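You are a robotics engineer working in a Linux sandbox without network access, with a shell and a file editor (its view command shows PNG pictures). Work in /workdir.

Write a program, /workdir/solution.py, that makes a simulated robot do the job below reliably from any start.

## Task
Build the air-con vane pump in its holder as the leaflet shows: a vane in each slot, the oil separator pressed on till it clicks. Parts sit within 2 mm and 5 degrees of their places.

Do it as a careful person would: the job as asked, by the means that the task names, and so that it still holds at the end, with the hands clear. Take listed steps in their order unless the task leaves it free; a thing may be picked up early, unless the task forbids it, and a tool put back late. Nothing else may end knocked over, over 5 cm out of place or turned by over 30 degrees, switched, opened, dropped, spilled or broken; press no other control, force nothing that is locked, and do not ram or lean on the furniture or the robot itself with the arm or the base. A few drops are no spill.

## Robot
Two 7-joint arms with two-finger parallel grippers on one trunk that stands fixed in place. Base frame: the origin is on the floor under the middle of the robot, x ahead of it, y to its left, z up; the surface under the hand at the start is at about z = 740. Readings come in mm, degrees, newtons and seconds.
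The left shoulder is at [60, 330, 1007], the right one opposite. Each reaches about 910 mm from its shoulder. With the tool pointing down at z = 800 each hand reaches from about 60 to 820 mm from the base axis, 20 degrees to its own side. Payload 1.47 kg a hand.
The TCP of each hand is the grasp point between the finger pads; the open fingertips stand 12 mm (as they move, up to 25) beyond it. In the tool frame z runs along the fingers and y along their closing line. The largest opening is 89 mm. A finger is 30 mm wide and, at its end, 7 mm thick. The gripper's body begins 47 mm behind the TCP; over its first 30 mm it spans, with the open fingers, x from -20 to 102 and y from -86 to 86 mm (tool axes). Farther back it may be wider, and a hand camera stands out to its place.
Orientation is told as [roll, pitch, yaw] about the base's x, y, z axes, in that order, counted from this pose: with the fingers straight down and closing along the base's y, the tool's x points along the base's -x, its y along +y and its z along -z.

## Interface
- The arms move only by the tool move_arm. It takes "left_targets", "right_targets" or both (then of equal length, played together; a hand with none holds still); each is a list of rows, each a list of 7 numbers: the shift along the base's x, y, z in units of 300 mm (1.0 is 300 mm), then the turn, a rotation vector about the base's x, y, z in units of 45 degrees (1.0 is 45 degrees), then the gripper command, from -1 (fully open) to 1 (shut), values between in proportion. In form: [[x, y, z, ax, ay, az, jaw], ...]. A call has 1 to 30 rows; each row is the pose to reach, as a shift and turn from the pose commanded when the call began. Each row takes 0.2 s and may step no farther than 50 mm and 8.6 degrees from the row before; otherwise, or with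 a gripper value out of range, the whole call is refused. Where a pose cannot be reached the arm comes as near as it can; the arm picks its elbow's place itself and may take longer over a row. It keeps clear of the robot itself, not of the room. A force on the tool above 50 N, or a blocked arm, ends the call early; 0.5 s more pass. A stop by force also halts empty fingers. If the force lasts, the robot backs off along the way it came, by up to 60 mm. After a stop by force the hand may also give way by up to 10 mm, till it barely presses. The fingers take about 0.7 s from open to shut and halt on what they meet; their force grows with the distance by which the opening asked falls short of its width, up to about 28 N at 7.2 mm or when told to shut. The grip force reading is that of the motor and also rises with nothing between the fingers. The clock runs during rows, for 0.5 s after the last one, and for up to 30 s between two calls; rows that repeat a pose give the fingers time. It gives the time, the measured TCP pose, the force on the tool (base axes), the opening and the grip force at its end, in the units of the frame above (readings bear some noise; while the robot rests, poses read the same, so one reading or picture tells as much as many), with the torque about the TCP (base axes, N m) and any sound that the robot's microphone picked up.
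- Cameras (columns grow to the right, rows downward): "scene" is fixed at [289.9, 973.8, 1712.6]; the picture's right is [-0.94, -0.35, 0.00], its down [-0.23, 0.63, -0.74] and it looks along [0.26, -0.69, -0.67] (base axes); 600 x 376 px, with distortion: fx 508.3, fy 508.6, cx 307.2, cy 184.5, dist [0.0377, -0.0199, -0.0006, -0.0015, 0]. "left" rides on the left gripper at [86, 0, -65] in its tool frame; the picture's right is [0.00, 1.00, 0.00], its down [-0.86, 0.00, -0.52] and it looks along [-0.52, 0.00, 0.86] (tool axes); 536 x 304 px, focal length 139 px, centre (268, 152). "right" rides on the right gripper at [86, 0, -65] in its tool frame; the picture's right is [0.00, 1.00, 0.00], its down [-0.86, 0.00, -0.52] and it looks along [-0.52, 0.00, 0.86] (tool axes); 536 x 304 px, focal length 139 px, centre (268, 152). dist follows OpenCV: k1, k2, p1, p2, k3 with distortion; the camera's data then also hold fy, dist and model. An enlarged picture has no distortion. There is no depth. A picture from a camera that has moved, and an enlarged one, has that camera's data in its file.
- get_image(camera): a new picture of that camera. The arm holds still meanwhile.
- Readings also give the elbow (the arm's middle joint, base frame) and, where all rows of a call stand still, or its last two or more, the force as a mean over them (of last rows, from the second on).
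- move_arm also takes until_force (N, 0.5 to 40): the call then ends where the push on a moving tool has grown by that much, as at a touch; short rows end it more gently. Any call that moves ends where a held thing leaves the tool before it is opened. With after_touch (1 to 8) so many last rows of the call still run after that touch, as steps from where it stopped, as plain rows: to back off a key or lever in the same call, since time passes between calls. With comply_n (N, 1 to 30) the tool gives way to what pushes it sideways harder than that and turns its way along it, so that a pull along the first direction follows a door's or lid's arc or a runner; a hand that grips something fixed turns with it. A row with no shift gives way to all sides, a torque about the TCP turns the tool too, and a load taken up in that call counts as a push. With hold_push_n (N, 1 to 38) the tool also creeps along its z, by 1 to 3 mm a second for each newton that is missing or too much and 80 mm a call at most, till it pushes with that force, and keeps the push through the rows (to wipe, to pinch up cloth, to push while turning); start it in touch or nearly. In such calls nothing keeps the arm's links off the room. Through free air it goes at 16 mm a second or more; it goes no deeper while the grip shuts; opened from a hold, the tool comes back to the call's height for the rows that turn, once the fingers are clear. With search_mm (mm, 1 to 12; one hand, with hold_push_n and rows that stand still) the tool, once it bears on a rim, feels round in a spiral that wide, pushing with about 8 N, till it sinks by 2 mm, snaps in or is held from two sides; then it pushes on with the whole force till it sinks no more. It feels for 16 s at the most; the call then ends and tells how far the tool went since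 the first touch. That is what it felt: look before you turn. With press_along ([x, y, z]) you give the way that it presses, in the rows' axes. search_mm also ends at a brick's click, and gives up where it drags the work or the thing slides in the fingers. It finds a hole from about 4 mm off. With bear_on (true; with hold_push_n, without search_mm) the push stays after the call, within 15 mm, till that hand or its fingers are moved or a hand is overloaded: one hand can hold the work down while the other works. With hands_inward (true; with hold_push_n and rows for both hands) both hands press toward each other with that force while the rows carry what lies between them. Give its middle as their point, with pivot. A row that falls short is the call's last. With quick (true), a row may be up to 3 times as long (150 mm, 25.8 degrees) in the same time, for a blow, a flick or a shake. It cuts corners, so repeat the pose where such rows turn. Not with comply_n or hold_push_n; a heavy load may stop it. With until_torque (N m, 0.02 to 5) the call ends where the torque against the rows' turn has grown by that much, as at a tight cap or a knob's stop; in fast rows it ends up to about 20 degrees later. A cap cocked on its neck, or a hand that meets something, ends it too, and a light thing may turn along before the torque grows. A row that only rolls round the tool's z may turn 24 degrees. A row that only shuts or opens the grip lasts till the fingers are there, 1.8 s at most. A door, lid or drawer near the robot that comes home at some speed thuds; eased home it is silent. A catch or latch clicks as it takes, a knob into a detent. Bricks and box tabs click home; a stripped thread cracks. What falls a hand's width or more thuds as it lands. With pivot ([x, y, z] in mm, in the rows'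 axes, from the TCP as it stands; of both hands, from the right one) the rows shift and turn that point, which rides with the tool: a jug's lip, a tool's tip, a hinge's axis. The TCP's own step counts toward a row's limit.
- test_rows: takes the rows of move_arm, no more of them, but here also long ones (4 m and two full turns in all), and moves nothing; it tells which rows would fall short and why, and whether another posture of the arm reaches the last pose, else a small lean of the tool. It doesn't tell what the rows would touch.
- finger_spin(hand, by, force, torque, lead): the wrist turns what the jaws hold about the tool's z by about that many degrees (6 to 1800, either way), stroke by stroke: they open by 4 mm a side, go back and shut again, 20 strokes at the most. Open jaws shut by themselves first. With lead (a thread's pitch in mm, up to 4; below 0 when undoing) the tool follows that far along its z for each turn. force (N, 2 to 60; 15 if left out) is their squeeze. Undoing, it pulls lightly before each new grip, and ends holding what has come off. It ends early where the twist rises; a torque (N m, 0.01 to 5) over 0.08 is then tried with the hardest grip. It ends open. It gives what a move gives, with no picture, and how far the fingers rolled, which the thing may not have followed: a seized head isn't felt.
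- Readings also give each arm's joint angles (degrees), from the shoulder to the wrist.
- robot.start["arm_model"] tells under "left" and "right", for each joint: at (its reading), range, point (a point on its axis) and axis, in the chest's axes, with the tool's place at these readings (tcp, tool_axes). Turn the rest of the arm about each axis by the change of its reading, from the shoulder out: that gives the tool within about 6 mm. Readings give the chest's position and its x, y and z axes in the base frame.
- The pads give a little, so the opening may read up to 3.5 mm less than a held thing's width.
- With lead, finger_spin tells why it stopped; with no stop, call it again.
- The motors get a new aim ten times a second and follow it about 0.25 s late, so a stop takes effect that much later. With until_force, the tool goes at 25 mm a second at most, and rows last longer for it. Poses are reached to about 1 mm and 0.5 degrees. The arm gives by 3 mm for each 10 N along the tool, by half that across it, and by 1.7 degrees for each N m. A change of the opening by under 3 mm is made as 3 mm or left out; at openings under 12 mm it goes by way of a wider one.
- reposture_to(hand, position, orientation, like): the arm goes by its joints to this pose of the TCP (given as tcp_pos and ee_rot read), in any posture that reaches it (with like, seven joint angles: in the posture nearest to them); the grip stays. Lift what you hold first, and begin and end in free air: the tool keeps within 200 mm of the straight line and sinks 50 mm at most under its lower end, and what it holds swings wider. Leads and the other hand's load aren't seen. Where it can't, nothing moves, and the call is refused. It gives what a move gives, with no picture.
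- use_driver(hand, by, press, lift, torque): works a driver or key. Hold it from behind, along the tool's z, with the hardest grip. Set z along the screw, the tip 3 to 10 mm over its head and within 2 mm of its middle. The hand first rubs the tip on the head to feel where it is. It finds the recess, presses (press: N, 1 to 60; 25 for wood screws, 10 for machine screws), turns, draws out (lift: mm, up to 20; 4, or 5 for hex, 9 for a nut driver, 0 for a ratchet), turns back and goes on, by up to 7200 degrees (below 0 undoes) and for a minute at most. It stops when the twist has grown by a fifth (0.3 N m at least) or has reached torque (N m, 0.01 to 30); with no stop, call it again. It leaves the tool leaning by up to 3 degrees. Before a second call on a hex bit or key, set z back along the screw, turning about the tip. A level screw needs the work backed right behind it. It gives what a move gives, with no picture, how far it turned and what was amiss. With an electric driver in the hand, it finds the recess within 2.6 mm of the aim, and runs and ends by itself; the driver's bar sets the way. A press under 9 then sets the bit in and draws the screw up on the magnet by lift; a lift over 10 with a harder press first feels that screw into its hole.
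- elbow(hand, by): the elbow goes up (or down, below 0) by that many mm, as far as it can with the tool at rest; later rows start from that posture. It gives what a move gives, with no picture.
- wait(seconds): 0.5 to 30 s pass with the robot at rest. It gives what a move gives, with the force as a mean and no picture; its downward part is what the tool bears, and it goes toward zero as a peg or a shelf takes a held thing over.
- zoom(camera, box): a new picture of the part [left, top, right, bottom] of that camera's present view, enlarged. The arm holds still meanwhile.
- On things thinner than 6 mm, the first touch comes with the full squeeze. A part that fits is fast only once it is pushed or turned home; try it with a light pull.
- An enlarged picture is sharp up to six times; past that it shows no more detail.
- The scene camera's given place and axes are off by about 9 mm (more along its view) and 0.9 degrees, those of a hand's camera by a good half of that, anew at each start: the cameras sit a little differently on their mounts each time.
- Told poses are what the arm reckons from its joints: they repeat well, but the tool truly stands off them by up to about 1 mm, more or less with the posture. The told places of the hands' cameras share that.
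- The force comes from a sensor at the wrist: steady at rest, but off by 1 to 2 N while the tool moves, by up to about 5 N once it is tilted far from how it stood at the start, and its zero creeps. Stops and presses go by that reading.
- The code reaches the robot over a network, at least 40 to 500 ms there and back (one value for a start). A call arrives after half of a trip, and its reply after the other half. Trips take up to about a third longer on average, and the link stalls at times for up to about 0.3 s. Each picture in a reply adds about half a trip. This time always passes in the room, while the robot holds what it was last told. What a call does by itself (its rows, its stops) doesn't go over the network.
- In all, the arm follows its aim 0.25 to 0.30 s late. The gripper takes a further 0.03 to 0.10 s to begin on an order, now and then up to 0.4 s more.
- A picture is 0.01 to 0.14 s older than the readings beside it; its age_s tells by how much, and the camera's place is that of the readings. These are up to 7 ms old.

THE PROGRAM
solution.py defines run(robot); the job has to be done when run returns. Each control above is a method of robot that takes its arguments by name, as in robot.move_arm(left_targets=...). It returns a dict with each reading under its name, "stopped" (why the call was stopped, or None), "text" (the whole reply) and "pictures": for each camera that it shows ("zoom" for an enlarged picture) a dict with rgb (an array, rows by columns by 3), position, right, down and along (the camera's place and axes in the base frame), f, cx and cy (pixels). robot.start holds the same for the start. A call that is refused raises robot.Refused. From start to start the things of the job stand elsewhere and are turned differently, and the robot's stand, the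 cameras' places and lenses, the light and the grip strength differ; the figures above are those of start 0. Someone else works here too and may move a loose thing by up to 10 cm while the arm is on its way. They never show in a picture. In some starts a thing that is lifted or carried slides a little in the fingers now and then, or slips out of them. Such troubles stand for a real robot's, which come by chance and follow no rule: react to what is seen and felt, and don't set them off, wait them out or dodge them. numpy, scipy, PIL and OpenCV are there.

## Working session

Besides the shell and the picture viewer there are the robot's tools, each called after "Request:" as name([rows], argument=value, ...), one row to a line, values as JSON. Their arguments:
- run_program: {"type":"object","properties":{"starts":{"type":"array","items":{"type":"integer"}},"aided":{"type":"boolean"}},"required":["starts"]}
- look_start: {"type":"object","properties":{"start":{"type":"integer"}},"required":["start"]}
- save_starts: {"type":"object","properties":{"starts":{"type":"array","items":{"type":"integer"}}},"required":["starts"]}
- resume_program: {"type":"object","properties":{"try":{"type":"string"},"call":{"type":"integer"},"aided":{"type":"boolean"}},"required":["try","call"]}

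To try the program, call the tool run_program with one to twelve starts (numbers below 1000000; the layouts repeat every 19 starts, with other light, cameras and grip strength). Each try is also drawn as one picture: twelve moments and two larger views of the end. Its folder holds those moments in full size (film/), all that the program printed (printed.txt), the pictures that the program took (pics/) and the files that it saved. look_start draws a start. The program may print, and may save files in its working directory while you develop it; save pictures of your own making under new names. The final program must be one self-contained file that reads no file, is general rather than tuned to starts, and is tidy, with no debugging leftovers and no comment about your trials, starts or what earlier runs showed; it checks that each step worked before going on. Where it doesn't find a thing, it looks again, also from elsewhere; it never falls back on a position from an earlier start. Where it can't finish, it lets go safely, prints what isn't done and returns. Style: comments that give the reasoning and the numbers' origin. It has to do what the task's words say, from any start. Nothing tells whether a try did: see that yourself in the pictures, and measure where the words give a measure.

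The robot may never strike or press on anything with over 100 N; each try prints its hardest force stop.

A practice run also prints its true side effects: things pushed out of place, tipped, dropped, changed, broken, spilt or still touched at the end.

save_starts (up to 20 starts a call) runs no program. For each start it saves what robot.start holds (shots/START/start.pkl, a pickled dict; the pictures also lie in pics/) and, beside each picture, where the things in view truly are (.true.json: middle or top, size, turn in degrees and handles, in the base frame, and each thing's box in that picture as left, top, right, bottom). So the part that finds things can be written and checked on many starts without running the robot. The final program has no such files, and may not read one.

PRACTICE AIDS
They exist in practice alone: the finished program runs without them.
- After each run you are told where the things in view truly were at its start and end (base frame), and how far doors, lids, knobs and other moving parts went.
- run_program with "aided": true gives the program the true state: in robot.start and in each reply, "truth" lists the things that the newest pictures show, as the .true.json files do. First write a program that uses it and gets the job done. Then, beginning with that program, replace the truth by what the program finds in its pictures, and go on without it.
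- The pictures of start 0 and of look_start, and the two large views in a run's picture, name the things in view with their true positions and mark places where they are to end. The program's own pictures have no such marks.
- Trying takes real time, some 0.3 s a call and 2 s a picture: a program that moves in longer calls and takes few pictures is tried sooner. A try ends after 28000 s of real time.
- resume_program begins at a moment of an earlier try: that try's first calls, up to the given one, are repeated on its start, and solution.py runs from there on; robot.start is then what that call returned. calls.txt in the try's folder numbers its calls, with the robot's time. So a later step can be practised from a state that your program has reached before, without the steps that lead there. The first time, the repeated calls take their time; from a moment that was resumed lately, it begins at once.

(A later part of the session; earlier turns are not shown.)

```bash
cd /workdir && wc -l src/*.py && cat src/a_geometry.py src/b_vision.py
```

```text
   362 src/a_geometry.py
   234 src/b_vision.py
   201 src/c_arm.py
   138 src/d_find.py
   250 src/e_plan.py
   317 src/f_bench.py
   484 src/g_job.py
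  1986 total
"""Builds the air-con vane pump in its holder, in the order of the leaflet:
two dowel pins, cylinder, rotor, five vanes, rear plate, oil separator.

Every part goes through the same cycle: find it, measure its pose by fitting the edges of its
model to enlarged pictures of a hand camera, choose a hand and a grasp that suit both its present
and its final place, measure it again in the fingers, feel it home, and look whether it sits.

Lengths are in mm, angles in degrees, forces in N. A pose is a 4 x 4 matrix. The sizes of the
parts, the board and the gripper were measured in rectified pictures of the hand cameras.
"""
import itertools
import re

import cv2
import numpy as np
from scipy import ndimage
from scipy.spatial.transform import Rotation

UP = np.array([0.0, 0.0, 1.0])


class Trouble(Exception):
    """A step didn't work; the caller may try it another way."""


class Lost(Trouble):
    """The part isn't where it was thought to be."""


# ------------------------------------------------------------------------------------------------
# Poses
# ------------------------------------------------------------------------------------------------

def rot(vector):
    """Rotation matrix of a rotation vector."""
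    return cv2.Rodrigues(np.radians(np.asarray(vector, float)))[0]


def rot_vector(matrix):
    return np.degrees(Rotation.from_matrix(matrix[:3, :3]).as_rotvec())


def pose(place=(0, 0, 0), axes=None):
    result = np.eye(4)
    result[:3, 3] = place
    if axes is not None:
        result[:3, :3] = axes
    return result


def spun(angle):
    """Pose that is only turned about z."""
    return pose(axes=rot([0, 0, angle]))


def inverse(frame):
    return pose(-frame[:3, :3].T @ frame[:3, 3], frame[:3, :3].T)


def apply(frame, points):
    return np.asarray(points, float) @ frame[:3, :3].T + frame[:3, 3]


def shifted(frame, shift):
    return pose(frame[:3, 3] + shift, frame[:3, :3])


def raised(frame, height):
    return shifted(frame, height * UP)


def nudged(frame, change, about=(0, 0, 0)):
    """The frame shifted by change[:3] and turned by change[3:] about one of its own points."""
    pivot, axes = apply(frame, about), rot(change[3:6]) @ frame[:3, :3]
    return pose(pivot + change[:3] - axes @ about, axes)


def difference(goal, start):
    """The shift and the rotation vector that lead from one pose to another."""
    return np.r_[goal[:3, 3] - start[:3, 3], rot_vector(goal @ inverse(start))]


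def length(vector):
    return float(np.linalg.norm(vector))


def unit(vectors):
    vectors = np.asarray(vectors, float)
    return vectors / np.maximum(np.linalg.norm(vectors, axis=-1, keepdims=True), 1e-9)


def heading(angle):
    return np.array([np.cos(np.radians(angle)), np.sin(np.radians(angle)), 0.0])


def bearing(vector):
    return float(np.degrees(np.arctan2(vector[1], vector[0])))


def angle_between(first, second):
    return float(np.degrees(np.arccos(np.clip(unit(first) @ unit(second), -1, 1))))


def swing(first, second):
    """Rotation vector of the shortest turn from one direction to another."""
    return unit(np.cross(first, second)) * angle_between(first, second)


def wrapped(angle, period=360.0):
    return (angle + period / 2) % period - period / 2


# ------------------------------------------------------------------------------------------------
# Models: solids (for what hides or touches what) and edges (for fitting to pictures)
# ------------------------------------------------------------------------------------------------

class Round:
    """Upright round or oval cylinder."""

    def __init__(self, radius, bottom, top, at=(0, 0), radius_y=None):
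        self.radius, self.bottom, self.top, self.at = radius, bottom, top, np.array(at, float)
        self.radius_y = radius_y or radius

    def distance(self, points):
        x, y = points[..., 0] - self.at[0], points[..., 1] - self.at[1]
        across = np.hypot(x, y * (self.radius / self.radius_y)) - self.radius
        along = np.maximum(self.bottom - points[..., 2], points[..., 2] - self.top)
        return np.where((across > 0) & (along > 0), np.hypot(across, along), np.maximum(across, along))

    def edges(self, step):
        return np.vstack([circle(self.radius, z, self.at, self.radius_y, step) for z in (self.bottom, self.top)])


class Box:
    def __init__(self, x, y, z, frame=None):
        self.low, self.high = np.sort(np.array([x, y, z], float), axis=1).T
        self.frame = np.eye(4) if frame is None else frame

    def distance(self, points):
        local = apply(inverse(self.frame), points)
        out = np.maximum(self.low - local, local - self.high)
        return np.linalg.norm(np.maximum(out, 0), axis=-1) + np.minimum(out.max(axis=-1), 0)

    def corners(self):
        return apply(self.frame, list(itertools.product(*zip(self.low, self.high))))

    def edges(self, step):
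        corners = self.corners()
        return np.vstack([segment(corners[i], corners[i | bit], step)
                          for i in range(8) for bit in (1, 2, 4) if not i & bit])


def circle(radius, z, at=(0, 0), radius_y=None, step=1.6):
    """Samples of a level edge: rows of a point and the edge's direction there."""
    radius_y = radius_y or radius
    t = np.linspace(0, 2 * np.pi, max(20, int(2 * np.pi * radius / step)), endpoint=False)
    points = np.c_[at[0] + radius * np.cos(t), at[1] + radius_y * np.sin(t), np.full(len(t), z)]
    return np.c_[points, unit(np.c_[-radius * np.sin(t), radius_y * np.cos(t), 0 * t])]


def segment(start, end, step=1.2):
    start, end = np.array(start, float), np.array(end, float)
    count = max(3, int(length(end - start) / step))
    points = start + np.outer((np.arange(count) + 0.5) / count, end - start)
    return np.c_[points, np.tile(unit(end - start), (count, 1))]


def moved_edges(frame, edges):
    return np.c_[apply(frame, edges[:, :3]), edges[:, 3:] @ frame[:3, :3].T]


class Shape:
    """A rigid thing. `marks` are the edges that tell its turn about z, which repeats every
    `period` degrees; the outline of each of the `walls` depends on where it is seen from."""

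    def __init__(self, solids, hollows=(), edges=(), marks=(), walls=(), period=None):
        self.solids, self.hollows, self.walls, self.period = solids, hollows, walls, period
        self.plain = np.vstack([np.empty((0, 6)), *edges])
        self.marks = np.vstack([np.empty((0, 6)), *marks])
        self.points = np.vstack([self.plain, self.marks])[:, :3]
        self.middle = (self.points.min(axis=0) + self.points.max(axis=0)) / 2
        self.size = float(np.linalg.norm(self.points - self.middle, axis=1).max())

    def distance(self, points):
        result = np.min([solid.distance(points) for solid in self.solids], axis=0)
        for hollow in self.hollows:
            result = np.maximum(result, -hollow.distance(points))
        return result

    def edges(self, eye, kind="all"):
        if kind == "marks":
            return self.marks
        rows = [self.plain, self.marks] if kind == "all" else [self.plain]
        for wall in self.walls:
            to_eye = eye[:2] - wall.at
            if length(to_eye) > 2 * wall.radius:
                aside = np.degrees(np.arccos(wall.radius / length(to_eye)))
                for sign in (-1, 1):
                    foot = np.r_[wall.at, 0] + wall.radius * heading(bearing(to_eye) + sign * aside)
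                    rows.append(segment(foot + (wall.bottom + 1) * UP, foot + (wall.top - 1) * UP))
        return np.vstack(rows)


# The pump's frame lies in the middle of the front head's top face. Its x runs through the two
# pin holes, away from the robot. Each part's own frame lies in the middle of its underside.
BOARD_Z, TABLE_Z = -46.0, -58.0
BOARD_X, BOARD_Y = (-120.0, 180.0), (-275.0, 275.0)
PIN_HOLES = [(38.0, 0.0), (-38.0, 0.0)]
PIN_CUPS = [(-15.0, 115.0), (-70.0, 115.0)]
VANE_BLOCKS = [(-50.0, -100.0 - 38.0 * k) for k in range(5)]
SPARE_STAND = (105.0, 150.0)
SLOT_ANGLES = [72.0 * k for k in range(5)]


def countersunk(radius, z, at=(0, 0), chamfer=0.9):
    return np.vstack([circle(radius + chamfer, z, at), circle(radius, z - chamfer, at)])


def rotor_marks():
    """Each of the five slots is 4.5 wide, 5.7 at its chamfered mouth."""
    rows = []
    for angle, side in itertools.product(SLOT_ANGLES, (-1, 1)):
        slot = [segment([9.5, side * 2.85, 76], [24.5, side * 2.85, 76]),
                segment([9.5, side * 2.25, 75.4], [24.5, side * 2.25, 75.4]),
                segment([24.9, side * 2.25, 41], [24.9, side * 2.25, 75], 3)]
        rows.append(moved_edges(spun(angle), np.vstack(slot)))
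    return rows


HEAD = Shape(
    [Round(46, -16, 0), Round(35, BOARD_Z, -16)],
    [Round(7.2, -50, 5)] + [Round(3.2, -9, 5, at) for at in PIN_HOLES],
    edges=[circle(46, -0.4), countersunk(7.2, 0)],
    marks=[countersunk(3.2, 0, at) for at in PIN_HOLES], period=180)
PIN = Shape(
    [Round(3, 0, 54)],
    edges=[circle(2.3, 54), circle(3, 53.2), circle(3, 0.8), circle(2.3, 0)], walls=[Round(3, 0, 54)])
CYLINDER = Shape(
    [Round(46, 0, 36)],
    [Round(25.6, -5, 41, radius_y=30.3)] + [Round(3.2, -5, 41, at) for at in PIN_HOLES],
    edges=[circle(45.7, 35.9), circle(46, 0.4, step=3)],
    marks=[circle(26.0, 36, radius_y=30.7)] + [countersunk(3.2, 36, at, 0.7) for at in PIN_HOLES],
    walls=[Round(46, 0, 36)], period=180)
ROTOR = Shape(
    [Round(7, 0, 94), Round(25, 40, 76)],
    [Box((9.4, 30), (-2.3, 2.3), (35, 80), spun(angle)) for angle in SLOT_ANGLES],
    edges=[circle(25, 76, step=1.2), circle(25, 40, step=2), circle(5.8, 94), circle(7, 92.8), circle(7, 1.2)],
    marks=rotor_marks(), walls=[Round(7, 0, 40), Round(25, 40, 76), Round(7, 76, 94)], period=72)
VANE_BOX = Box((-7.5, 7.5), (-2, 2), (0, 35.5))
VANE = Shape([VANE_BOX], edges=[Box((-7.35, 7.35), (-1.9, 1.9), (0.2, 35.3)).edges(0.9)])
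PLATE = Shape(
    [Round(46, 0, 12), Round(16, 12, 26)],
    [Round(7.2, -5, 31)] + [Round(3.2, -5, 31, at) for at in PIN_HOLES],
    edges=[circle(45.8, 11.8), circle(46, 0.4, step=3), circle(15.8, 25.9), circle(16, 12), circle(7.1, 26)],
    marks=[circle(3.0, 12, at) for at in PIN_HOLES], walls=[Round(46, 0, 12), Round(16, 12, 26)], period=180)
SEPARATOR = Shape(
    [Round(20, 0, 25), Round(17, 25, 28), Round(5, 28, 36)],
    [Round(16.2, -5, 14), Round(3, 30, 41)],
    edges=[circle(20, 0.3), circle(16.5, 0), circle(20, 25), circle(17, 28), circle(4.9, 35.9), circle(3, 36)],
    walls=[Round(20, 0, 25), Round(5, 28, 36)])
CUP = Shape([Round(11.5, 0, 16)], [Round(3.5, 0, 21)], edges=[circle(11.5, 16, step=1)])
BLOCK_BOX = Box((-13.1, 13.1), (-7.1, 7.1), (0, 10))
BLOCK = Shape([BLOCK_BOX], [Box((-8, 8), (-2.5, 2.5), (0, 15))], edges=[BLOCK_BOX.edges(1.2)])
ROW_BOXES = [Box((-13.1, 13.1), (-7.1, 7.1), (0, 10), pose([*spot, BOARD_Z]) @ spun(90)) for spot in VANE_BLOCKS]
ROW = Shape(ROW_BOXES, edges=[box.edges(2) for box in ROW_BOXES])
STAND = Shape([Round(15.5, 0, 40)], [Round(7.4, 0, 45)], edges=[circle(15.5, 40), circle(15.5, 0)])
BOARD_BOX = Box(BOARD_X, BOARD_Y, (TABLE_Z, BOARD_Z))
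BOARD = Shape([BOARD_BOX], edges=[BOARD_BOX.edges(6)])
# The leaflet leans back from just behind the board.
LEAFLET_BOX = Box((0, 60), (-225, 225), (0, 340), pose([192, 0, TABLE_Z], rot([0, 37, 0])))
LEAFLET = Shape([LEAFLET_BOX], edges=[LEAFLET_BOX.edges(15)])
# The part of the table where loose things can lie.
TABLE_BOX = Box((-385, 420), (-500, 560), (TABLE_Z - 60, TABLE_Z))
TABLE = Shape([TABLE_BOX], edges=[TABLE_BOX.edges(200)])


class Thing:
    def __init__(self, name, shape, frame=None):
        self.name, self.shape, self.pose = name, shape, frame

    def middle(self):
        return apply(self.pose, self.shape.middle)

    def points(self):
        return apply(self.pose, self.shape.points)

    def distance(self, points):
        return self.shape.distance(apply(inverse(self.pose), points))


def turned_like(shape, frame, model):
    """Of the poses that the shape can't tell from this one, the nearest to the model."""
    period = 180 if shape is VANE else shape.period or 0.01
    return frame @ spun(period * round(bearing(frame[:3, :3].T @ model[:3, 0]) / period))


def end_for_end(shape, frame):
    """A pin or vane is the same at both ends."""
    return frame @ pose(2 * shape.middle[2] * UP, rot([0, 180, 0]))


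def first_hits(things, starts, direction):
    """Where rays from these points meet the first thing. Each step is as long as the free room."""
    points = np.array(starts, float)
    for _ in range(70):
        room = np.min([thing.distance(points) for thing in things], axis=0)
        points += direction * np.where(room > 0.01, np.maximum(room, 1.5), room)[..., None]
    return points


def move_all(things, frame):
    """Moves the things as one body, till the first one has this pose."""
    move = frame @ inverse(things[0].pose)
    for thing in things:
        thing.pose = move @ thing.pose


# The gripper, in the tool frame.
WIDEST = 88.8


def fingertip(gap):
    """How far the fingertips stand beyond the TCP. They ride on links of 55 mm, which point
    straight ahead at an opening of 18 mm (found by touching the table)."""
    return 25.2 - 55 + np.sqrt(55 ** 2 - ((gap - 18) / 2) ** 2)


def gripper_boxes(gap):
    tip, boxes = fingertip(gap), []
    for side in (-1, 1):
        for half_width, outer, back, front in ((15, 7, 40, 0), (8, 14, 40, 7), (15, 22, 56, 38),
                                               (9, 32, 70, 50), (9, 44, 100, 57)):
            boxes.append(Box((-half_width, half_width), (side * gap / 2, side * (gap / 2 + outer)),
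                             (tip - back, tip - front)))
    body = Box((-34, 34), (-55, 55), (-160, -46))
    back_box = Box((-64, -34), (-25, 25), (-128, -78))
    wrist = Box((-48, 48), (-48, 48), (-290, -160))
    camera = Box((34, 115), (-22, 22), (-125, -54))
    return boxes + [body, back_box, wrist, camera]


# The outer edges of the open fingers, on the camera's side.
FINGERS = Shape(gripper_boxes(WIDEST), edges=[segment([15, y, -4], [15, y, 8], 0.1) for y in (-52, 52)])


def gripper(tool, gap):
    boxes = gripper_boxes(gap)
    outline = [np.c_[box.corners(), np.zeros((8, 3))] for box in boxes]
    outline += [boxes[0].edges(5), boxes[5].edges(5)]
    return Thing("gripper", Shape(boxes, edges=outline), tool)


def clearance(mover, things, enough=30.0):
    """Least distance between one thing and some others; from `enough` on it isn't told exactly."""
    least, own = enough, mover.points()
    low, high = own.min(axis=0) - enough, own.max(axis=0) + enough
    for thing in things:
        theirs = thing.points()
        if (theirs.min(axis=0) > high).any() or (theirs.max(axis=0) < low).any():
            continue
        least = min(least, thing.distance(own).min(), mover.distance(theirs[::2]).min())
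    return least


# ------------------------------------------------------------------------------------------------
# Measuring poses in pictures
# ------------------------------------------------------------------------------------------------

# A hand camera's nominal place on the tool; its true place is measured at the start.
NOMINAL_MOUNT = pose([86.3, 0, -64.6], rot([0, -31.15, 0]) @ rot([0, 0, 90]))
PICTURE, FOCAL = np.array([536.0, 304.0]), 138.8
# Nothing but the camera's own housing is nearer to it than this.
OWN_HOUSING = 45.0
RAY_STEPS = np.cumsum(np.minimum(0.9 * 1.13 ** np.arange(52), 3.0))

# ln(R/G) and ln(G/B) of the things in view, counted from grey; shade hardly changes them.
GREY, BRASS, WOOD, RED = range(4)
COLOURS = np.array([[0.0, 0.0], [0.15, 0.53], [0.13, 0.245], [0.555, 0.145]], np.float32)


def tints(rgb):
    tone = np.log(cv2.GaussianBlur(rgb.astype(np.float32), (0, 0), 0.8) + 8)
    return tone[..., :2] - tone[..., 1:]


class View:
    """A picture of a hand camera, with the tool's pose and opening at that moment."""

    def __init__(self, picture, arm):
        self.rgb, self.f = picture["rgb"], picture["f"]
        self.centre = np.array([picture["cx"], picture["cy"]]) - 0.5
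        self.arm, self.gap = arm, arm.gap
        # The camera's axes are told more finely than the tool's angles.
        axes = Rotation.from_matrix(np.c_[picture["right"], picture["down"], picture["along"]])
        self.tool = pose(arm.tool[:3, 3], axes.as_matrix() @ NOMINAL_MOUNT[:3, :3].T)
        # On a log scale an edge is as strong in the shade as in the light.
        self.tone = np.log(cv2.GaussianBlur(self.rgb.astype(np.float32), (0, 0), 0.7) + 25)
        self.slopes = [cv2.Sobel(self.tone, cv2.CV_32F, *order) / 8 for order in ((1, 0), (0, 1))]
        self.grain = max(float(np.median(np.linalg.norm(self.slopes[0], axis=2))), 0.006)
        self.edge_maps = {}

    def camera(self):
        return self.tool @ self.arm.mount

    def pixels(self, seen):
        """Columns and rows of points that are given in the camera's frame."""
        return self.centre + self.f * seen[..., :2] / np.maximum(seen[..., 2:], 1.0)

    def project(self, points):
        return self.pixels(apply(inverse(self.camera()), points))

    def on_level(self, pixels, height):
        """Where the rays through these pixels meet a level plane."""
        camera, slopes = self.camera(), (np.asarray(pixels, float) - self.centre) / self.f
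        rays = np.concatenate([slopes, np.ones_like(slopes[..., :1])], axis=-1) @ camera[:3, :3].T
        return camera[:3, 3] + rays * (height - camera[2, 3]) / np.minimum(rays[..., 2:], -0.05)

    def outline(self, things):
        """Mask of the pixels that these things cover."""
        mask = np.zeros(self.rgb.shape[:2], np.uint8)
        for thing in things:
            for solid in thing.shape.solids:
                seen = apply(inverse(self.camera()) @ thing.pose, solid.edges(3)[:, :3])
                pixels = self.pixels(seen[seen[:, 2] > OWN_HOUSING])
                if len(pixels):
                    cv2.fillConvexPoly(mask, cv2.convexHull(np.round(pixels).astype(np.int32)), 1)
        return mask > 0

    def colours(self):
        """For each pixel the nearest of the COLOURS."""
        tint = tints(self.rgb) - self.arm.cast
        return np.linalg.norm(tint[:, :, None] - COLOURS, axis=3).argmin(axis=2)

    def inside(self, pixels, border=4):
        return ((pixels > border) & (pixels < PICTURE - 1 - border)).all(axis=-1)

    def edge_map(self, tolerance):
        """For eight directions: whether an edge of that direction lies near each pixel."""
        if tolerance not in self.edge_maps:
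            across = [heading(22.5 * k) for k in range(8)]
            slope = np.array([np.linalg.norm(self.slopes[0] * n[0] + self.slopes[1] * n[1], axis=2)
                              for n in across], np.float32)
            strength = slope ** 2 / (slope ** 2 + (5 * self.grain) ** 2) * (slope / (slope.max(axis=0) + 1e-6)) ** 6
            self.edge_maps[tolerance] = ndimage.gaussian_filter(
                ndimage.maximum_filter(strength, (1, tolerance, tolerance)), (0, tolerance / 3, tolerance / 3))
        return self.edge_maps[tolerance]

    def nearest_edges(self, pixels, normals, reach):
        """Looks along each normal for the picture's edge: how far off it is, and how clear."""
        steps = np.arange(-reach - 2, reach + 2.01, 0.5)
        line = pixels[:, None] + steps[None, :, None] * normals[:, None]
        along = normals[:, None, ::-1] * [1, -1]
        profile = 0
        for aside in (-1.5, 0, 1.5):
            where = (line + aside * along).astype(np.float32)
            profile = profile + cv2.remap(self.tone, where[..., 0], where[..., 1], cv2.INTER_LINEAR,
                                          borderMode=cv2.BORDER_REPLICATE)
        slope = np.linalg.norm(ndimage.gaussian_filter1d(profile, 1.2, axis=1, order=1), axis=2) * 2 / 3
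        clear = slope ** 2 / (slope ** 2 + (4 * self.grain) ** 2)
        peak = np.zeros(slope.shape, bool)
        peak[:, 3:-3] = (slope[:, 3:-3] >= slope[:, 2:-4]) & (slope[:, 3:-3] > slope[:, 4:-2])
        merit = peak * clear * slope ** 0.3 * np.exp(-0.5 * (steps / reach) ** 2)
        row, best = np.arange(len(pixels)), np.clip(merit.argmax(axis=1), 1, len(steps) - 2)
        before, at, after = (slope[row, best + k] for k in (-1, 0, 1))
        offset = steps[best] + np.clip(0.25 * (before - after) / np.minimum(before - 2 * at + after, -1e-9), -0.5, 0.5)
        return offset, peak[row, best] * clear[row, best]


def hidden(eye, points, things):
    """Which of the points can't be seen from the eye: each ray is walked through the solids."""
    result = np.zeros(len(points), bool)
    if not len(points):
        return result
    rays = points[:, None] + unit(eye - points)[:, None] * RAY_STEPS[None, :, None]
    rays[RAY_STEPS > np.linalg.norm(eye - points, axis=1)[:, None] - OWN_HOUSING] = 1e4
    for thing in things:
        near = (np.linalg.norm(rays - thing.middle(), axis=2) < thing.shape.size + 2) & ~result[:, None]
        if near.any():
            result[np.nonzero(near)[0][thing.distance(rays[near]) < -0.3]] = True
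    return result


def visible_edges(view, thing, others=(), kind="all", most=700):
    """The thing's edges, in its own frame, that the view should show."""
    eye = view.camera()[:3, 3]
    edges = thing.shape.edges(apply(inverse(thing.pose), eye), kind)
    edges = edges[::1 + len(edges) // most]
    edges = edges[view.inside(view.project(apply(thing.pose, edges[:, :3])))]
    blockers = [thing, gripper(view.tool, view.gap), *(other for other in others if other is not thing)]
    return edges[~hidden(eye, apply(thing.pose, edges[:, :3]), blockers)]


def edge_normals(view, seen_from, edges):
    pixels = view.pixels(apply(seen_from, edges[:, :3]))
    along = unit(view.pixels(apply(seen_from, edges[:, :3] + 0.1 * edges[:, 3:])) - pixels)
    return pixels, along[:, ::-1] * [1, -1]


def edge_score(view, frame, edges, shifts, tolerance):
    """For each shift of the frame: the sum of the picture's edge strength along these edges."""
    if not len(edges):
        return np.zeros(len(shifts))
    normals = edge_normals(view, inverse(view.camera()) @ frame, edges)[1]
    direction = np.round(np.degrees(np.arctan2(normals[:, 1], normals[:, 0])) / 22.5).astype(int) % 8
    pixels = view.project(apply(frame, edges[:, :3])[None] + shifts[:, None])
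    column, row = np.moveaxis(np.clip(np.round(pixels), 0, PICTURE - 1).astype(int), -1, 0)
    return (view.edge_map(tolerance)[direction, row, column] * view.inside(pixels)).sum(axis=1)


def scan(views, shape, frames, span, others=(), kind="plain", step=1.5, plane=((1, 0, 0), (0, 1, 0))):
    """Slides each frame over a square, level unless another plane is given. Gives (score, best
    place) for each, best first."""
    ticks = np.arange(-(span // step), span // step + 1) * step
    shifts = np.array(list(itertools.product(ticks, ticks))) @ np.array(plane, float)
    found = []
    for frame in frames:
        total, count = np.zeros(len(shifts)), 0
        for view in views:
            edges = visible_edges(view, Thing("", shape, frame), others, kind, most=300)
            scale = view.f / length(apply(frame, shape.middle) - view.camera()[:3, 3])
            total += edge_score(view, frame, edges, shifts, 1 + 2 * max(1, int(round(0.6 * step * scale))))
            count += len(edges)
        found.append((total.max() / (count + 10), shifted(frame, shifts[total.argmax()])))
    return sorted(found, key=lambda entry: -entry[0])


def best_turn(views, shape, frame, others=()):
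    """The frame, turned about its z till the shape's marks lie on edges."""
    if not shape.period:
        return frame
    turns = [frame @ spun(angle) for angle in np.arange(0, shape.period, 2.5)]
    return scan(views, shape, turns, 0, others, "marks", step=1.0)[0][1]


def fit_edges(terms, sigma, reaches):
    """Least squares on the distances between model edges and picture edges.

    Each term is (view, edges, function from the unknowns to the model's pose in the camera's
    frame). The unknowns start at 0 and are expected within sigma. The search for edges narrows
    by `reaches` (pixels). Gives the unknowns and the share of the edges that the pictures confirm."""
    sigma = np.array(sigma, float)
    x, free = np.zeros(len(sigma)), np.nonzero(sigma)[0]
    terms = [term for term in terms if len(term[1]) > 5]
    if not terms:
        return x, 0.0
    for reach in reaches:
        found = []
        for view, edges, place in terms:
            pixels, normals = edge_normals(view, place(x), edges)
            offset, clear = view.nearest_edges(pixels, normals, reach)
            found.append((pixels + offset[:, None] * normals, normals, clear * view.inside(pixels)))
        clear = np.concatenate([entry[2] for entry in found])

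        def misses(values):
            return np.concatenate([((view.pixels(apply(place(values), edges[:, :3])) - goal) * normals).sum(axis=1)
                                   for (view, edges, place), (goal, normals, _) in zip(terms, found)])

        miss = misses(x)
        slopes = np.zeros((len(miss), len(free)))
        for column, index in enumerate(free):
            slopes[:, column] = (misses(x + 0.01 * np.eye(len(x))[index]) - miss) / 0.01
        for _ in range(4):
            # Neighbouring samples err alike, so each counts only in part against the expectation.
            weight = 0.3 * clear / (1 + (miss / (0.4 * reach)) ** 2) ** 2
            step = -np.linalg.solve(slopes.T @ (slopes * weight[:, None]) + np.diag(sigma[free] ** -2),
                                    slopes.T @ (weight * miss) + x[free] / sigma[free] ** 2)
            x[free] += step
            miss = miss + slopes @ step
    return x, float(np.mean(clear * (np.abs(miss) < 1.0)))


def refine(views, things, sigma, others=(), reaches=(6, 4, 3, 2, 1.5, 1.5), axes=None, pivot=None):
    """Moves the things, as one body, onto their edges. sigma holds three shifts and three turns,
    along `axes` (the base's unless given) and about the pivot (the first thing's middle unless
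    given). Gives the first thing's new pose and the confirmed share."""
    first, axes = things[0], np.eye(3) if axes is None else axes

    def moved(x):
        return nudged(first.pose, np.r_[axes @ x[:3], axes @ x[3:]], first.shape.middle if pivot is None else pivot)

    terms = []
    for view, thing in itertools.product(views, things):
        edges = visible_edges(view, thing, {*others, *things})
        edges = moved_edges(inverse(first.pose) @ thing.pose, edges)
        terms.append((view, edges, lambda x, to_camera=inverse(view.camera()): to_camera @ moved(x)))
    x, share = fit_edges(terms, sigma, reaches)
    return moved(x), share


def confirmed(view, frame, edges):
    """The share of these edges that the picture shows just where they should be."""
    if not len(edges):
        return 0.0
    pixels, normals = edge_normals(view, inverse(view.camera()) @ frame, edges)
    offset, clear = view.nearest_edges(pixels, normals, 2)
    return float(np.mean(clear * (np.abs(offset) < 2)))
```

```bash
cd /workdir && cat src/c_arm.py
```

```text
# ------------------------------------------------------------------------------------------------
# One arm
# ------------------------------------------------------------------------------------------------

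FINGERS_DOWN = np.diag([-1.0, 1.0, -1.0])
# From the arm model: the links' lengths, the angle by which the forearm's axis droops under the
# line from elbow to wrist, and the wrist's place behind the TCP and beside the tool's axis.
UPPER_ARM, FOREARM, DROOP, WRIST_BACK, WRIST_ASIDE = 297.7, 351.2, 12.7, 247.0, 76.0
# The wrist's turn is counted from where the camera faces the elbow. The joint ends at 5 and 355
# degrees; near there, and with a straight wrist, the arm would swing its elbow far out.
TURN_RANGE, LEAST_BEND = (16.0, 344.0), 12.0
# A hand keeps this far from where the other one waits: each camera stands out by 115 mm.
HANDS_APART = 240.0


def tool_axes(yaw, lean=(0, 0, 0)):
    return rot(lean) @ rot([0, 0, yaw]) @ FINGERS_DOWN


def lean_and_yaw(tool):
    lean = swing(-UP, tool[:3, 2])
    return lean, bearing(-(rot(-lean) @ tool[:3, 0]))


class Arm:
    def __init__(self, robot, side):
        self.robot, self.side, self.sign = robot, side, 1 if side == "left" else -1
        self.shoulder = np.array([60.0, 330.0 * self.sign, 1007.0])
        self.mount, self.cast = NOMINAL_MOUNT, np.zeros(2, np.float32)
        self.held, self.grasp, self.width = None, None, 0.0
        self.home, self.keep_out, self.parked, self.heard_click = None, None, False, False
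        self.read(robot.start)
        self.aim, self.jaw = self.tool, 1 - 2 * min(self.gap / WIDEST, 1)

    def read(self, reply):
        def value(name):
            return np.array(reply[f"{self.side}_{name}"], float)

        angles = Rotation.from_euler("xyz", value("ee_rot"), degrees=True).as_matrix()
        self.tool = pose(value("tcp_pos"), angles @ FINGERS_DOWN)
        self.force, self.torque = value("force"), value("wrist_torque")
        self.gap, self.joints = float(value("finger_gap")), value("joint angles")
        self.stopped = reply["stopped"]
        self.heard_click |= bool(re.search("heard.*(snap|click)", reply["text"]))
        if self.held:
            self.held.pose = self.tool @ self.grasp

    def rest(self, seconds=0.5):
        self.read(self.robot.wait(seconds=seconds))

    # What the arm can reach

    def posture(self, tool):
        """With the elbow at its highest: how much farther the arm reaches, the wrist's turn and its bend."""
        axes, back = tool[:3, :3], tool[:3, 3] - WRIST_BACK * tool[:3, 2] - self.shoulder
        forearm = back @ axes
        for _ in range(3):
            span = back - WRIST_ASIDE * (axes[:, :2] @ forearm[:2]) / max(length(forearm[:2]), 1e-6)
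            far, level = length(span), length(span[:2])
            at_wrist = np.arccos(min((far ** 2 + FOREARM ** 2 - UPPER_ARM ** 2) / (2 * far * FOREARM), 1))
            pitch = np.arctan2(span[2], level) - at_wrist - np.radians(DROOP)
            forearm = np.array([*(span[:2] * np.cos(pitch) / level), np.sin(pitch)]) @ axes
        return UPPER_ARM + FOREARM - far, self.sign * bearing(-forearm) % 360, np.degrees(np.arccos(forearm[2]))

    def wrist_turn(self, tool):
        return self.posture(tool)[1]

    def strain(self, tool):
        """What this pose costs: nothing in the middle of the joints' ranges, endless beyond them."""
        spare, turn, bend = self.posture(tool)
        apart = min(length((tool[:3, 3] - back * tool[:3, 2] - self.keep_out)[:2]) for back in (0, WRIST_BACK))
        if spare < 8 or not TURN_RANGE[0] < turn < TURN_RANGE[1] or bend < LEAST_BEND or apart < HANDS_APART:
            return np.inf
        return (0.6 * max(30 - spare, 0) + 0.02 * max(150 - spare, 0) + 0.3 * max(abs(turn - 180) - 135, 0)
                + 0.8 * max(32 - bend, 0))

    def reaches(self, tool):
        return self.strain(tool) < 14

    # Moving

    def send(self, changes, **options):
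        """One call of move_arm; each change is a shift and a rotation vector."""
        rows = [[*(change[:3] / 300), *(change[3:] / 45), self.jaw] for change in changes]
        self.read(self.robot.move_arm(**{f"{self.side}_targets": np.array(rows).tolist()}, **options))

    def play(self, frames, **options):
        """Goes through these tool poses; tells whether it came to the last."""
        for first in range(0, len(frames), 30):
            part = frames[first:first + 30]
            self.send([difference(frame, self.aim) for frame in part], **options)
            self.aim = part[-1]
            miss = difference(self.aim, self.tool)
            if self.stopped or length(miss[:3]) > 3 + 0.8 * length(self.force) or length(miss[3:]) > 3:
                self.aim = self.tool
                return False
        return True

    def straight(self, goal, step=25.0, **options):
        change = difference(goal, self.aim)
        count = int(max(length(change[:3]) / step, length(change[3:]) / 6)) + 1
        return self.play([nudged(self.aim, change * (k + 1) / count) for k in range(count)], **options)

    def settle(self, goal, within=0.3):
        """Takes out what the joints' friction leaves of a move's error."""
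        for _ in range(3):
            miss = difference(goal, self.tool)
            if length(miss[:3]) < within and length(miss[3:]) < 0.35:
                break
            self.aim = self.tool
            self.straight(goal)
        self.aim = goal

    def feel(self, height, force):
        """Goes straight down to that height, or till the push has grown by that force."""
        line = self.aim
        arrived = self.straight(raised(line, height - line[2, 3]), step=4, until_force=force)
        if not arrived:
            self.aim = raised(line, self.tool[2, 3] - line[2, 3])
        return arrived

    def press(self, line, done):
        """Presses down along the line through this pose, harder and harder till done() says so.

        Under a push the arm sags by about 0.9 mm for each newton, slides outward by 0.24 mm and
        leans by 0.065 degrees. That is allowed for, and the rest is taken out between the steps.
        The tool yields to sideways forces, as the board would slide at about 20 N."""
        outward = heading(bearing(line[:3, 3] - self.shoulder))
        drift = np.r_[0.24 * outward, 0.065 * np.cross(outward, UP)]
        total, last, result = np.zeros(6), 0, False
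        for force in (5, 9, 13, 17, 21, 25, 29, 33, 36, 38, 38):
            miss = difference(line, self.tool) + np.r_[0.4 * self.force, 0, 0, 0]
            step = 0.6 * miss * [1, 1, 0, 1, 1, 1] - (force - last) * drift
            self.send([step * share for share in (0.3, 0.6, 0.8, 1, 1, 1)], hold_push_n=force, press_along=[0, 0, -1])
            total, last = total + step, force
            note("press", force, difference(self.tool, line), self.force, self.stopped)
            result = done()
            if result or self.stopped:
                break
        if self.stopped:
            total, last = np.zeros(6), 0
        relief = np.r_[0.9 * last * UP, 0, 0, 0] - total
        self.send([relief * k / 5 for k in range(1, 6)] + [relief + np.r_[12 * UP, 0, 0, 0]])
        self.aim = self.tool
        return result

    def sweep(self, start, goal):
        """Poses from start to goal that go round the gap in the last joint's range."""
        (lean_0, yaw_0), (lean_1, yaw_1) = lean_and_yaw(start), lean_and_yaw(goal)
        about = self.sign * (self.wrist_turn(goal) - 180 - self.joints[6])
        turn = about + wrapped(yaw_1 - yaw_0 - about)
        shift = goal[:3, 3] - start[:3, 3]
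        # A row may go 50 mm and 8.6 degrees; the first and last two are shorter, to spare the grip.
        count = int(max(length(shift) / 42, (abs(turn) + length(lean_1 - lean_0)) / 8.2)) + 1
        paces = np.array([0.35, 0.7] + [1.0] * max(count - 2, 0) + [0.7, 0.35])
        return [pose(start[:3, 3] + shift * share, tool_axes(yaw_0 + turn * share, lean_0 + (lean_1 - lean_0) * share))
                for share in np.cumsum(paces) / paces.sum()]

    def centre_elbow(self):
        """The elbow drifts sideways as the hand turns, and a partition stands close by on the
        right. With the third joint near 10 degrees it stays over the shoulder or inside of it."""
        off = self.joints[2] - 10
        if abs(off) > (15 if self.side == "right" else 30) and not self.held:
            angles = Rotation.from_matrix(self.tool[:3, :3] @ FINGERS_DOWN).as_euler("xyz", degrees=True)
            like = self.joints + [off, 0, -off, 0, 0, 0, 0]
            try:
                self.read(self.robot.reposture_to(hand=self.side, position=self.tool[:3, 3].tolist(),
                                                  orientation=angles.tolist(), like=like.tolist()))
            except self.robot.Refused:
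                self.read(self.robot.elbow(hand=self.side, by=100))
            self.aim = self.tool

    def open_to(self, gap):
        jaw = 1 - 2 * gap / WIDEST
        if jaw != self.jaw:
            self.jaw = jaw
            self.play([self.aim])

    def check_grip(self):
        if self.held and self.gap < self.width - 2.5:
            part, self.held = self.held, None
            raise Lost(f"the {part.name} has slipped out of the fingers")

    # Looking

    def look(self, points=None, margin=0.0, box=None):
        """An enlarged picture of these points and `margin` mm around them, or of a box of pixels."""
        self.rest()
        if box is None:
            seen = apply(inverse(self.tool @ self.mount), points)
            depth = np.maximum(seen[:, 2:], 20)
            pixels, around = PICTURE / 2 + FOCAL * seen[:, :2] / depth, FOCAL * margin / depth
            low, high = (pixels - around).min(axis=0), (pixels + around).max(axis=0)
            # Enlarged pictures gain detail up to six times.
            half = PICTURE / 2 * np.clip(((high - low) / PICTURE).max(), 1 / 6, 0.9)
            middle = np.clip((low + high) / 2, half, PICTURE - half)
            box = [*(middle - half), *(middle + half)]
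        reply = self.robot.zoom(camera=self.side, box=[float(edge) for edge in box])
        return View(reply["pictures"]["zoom"], self)
```

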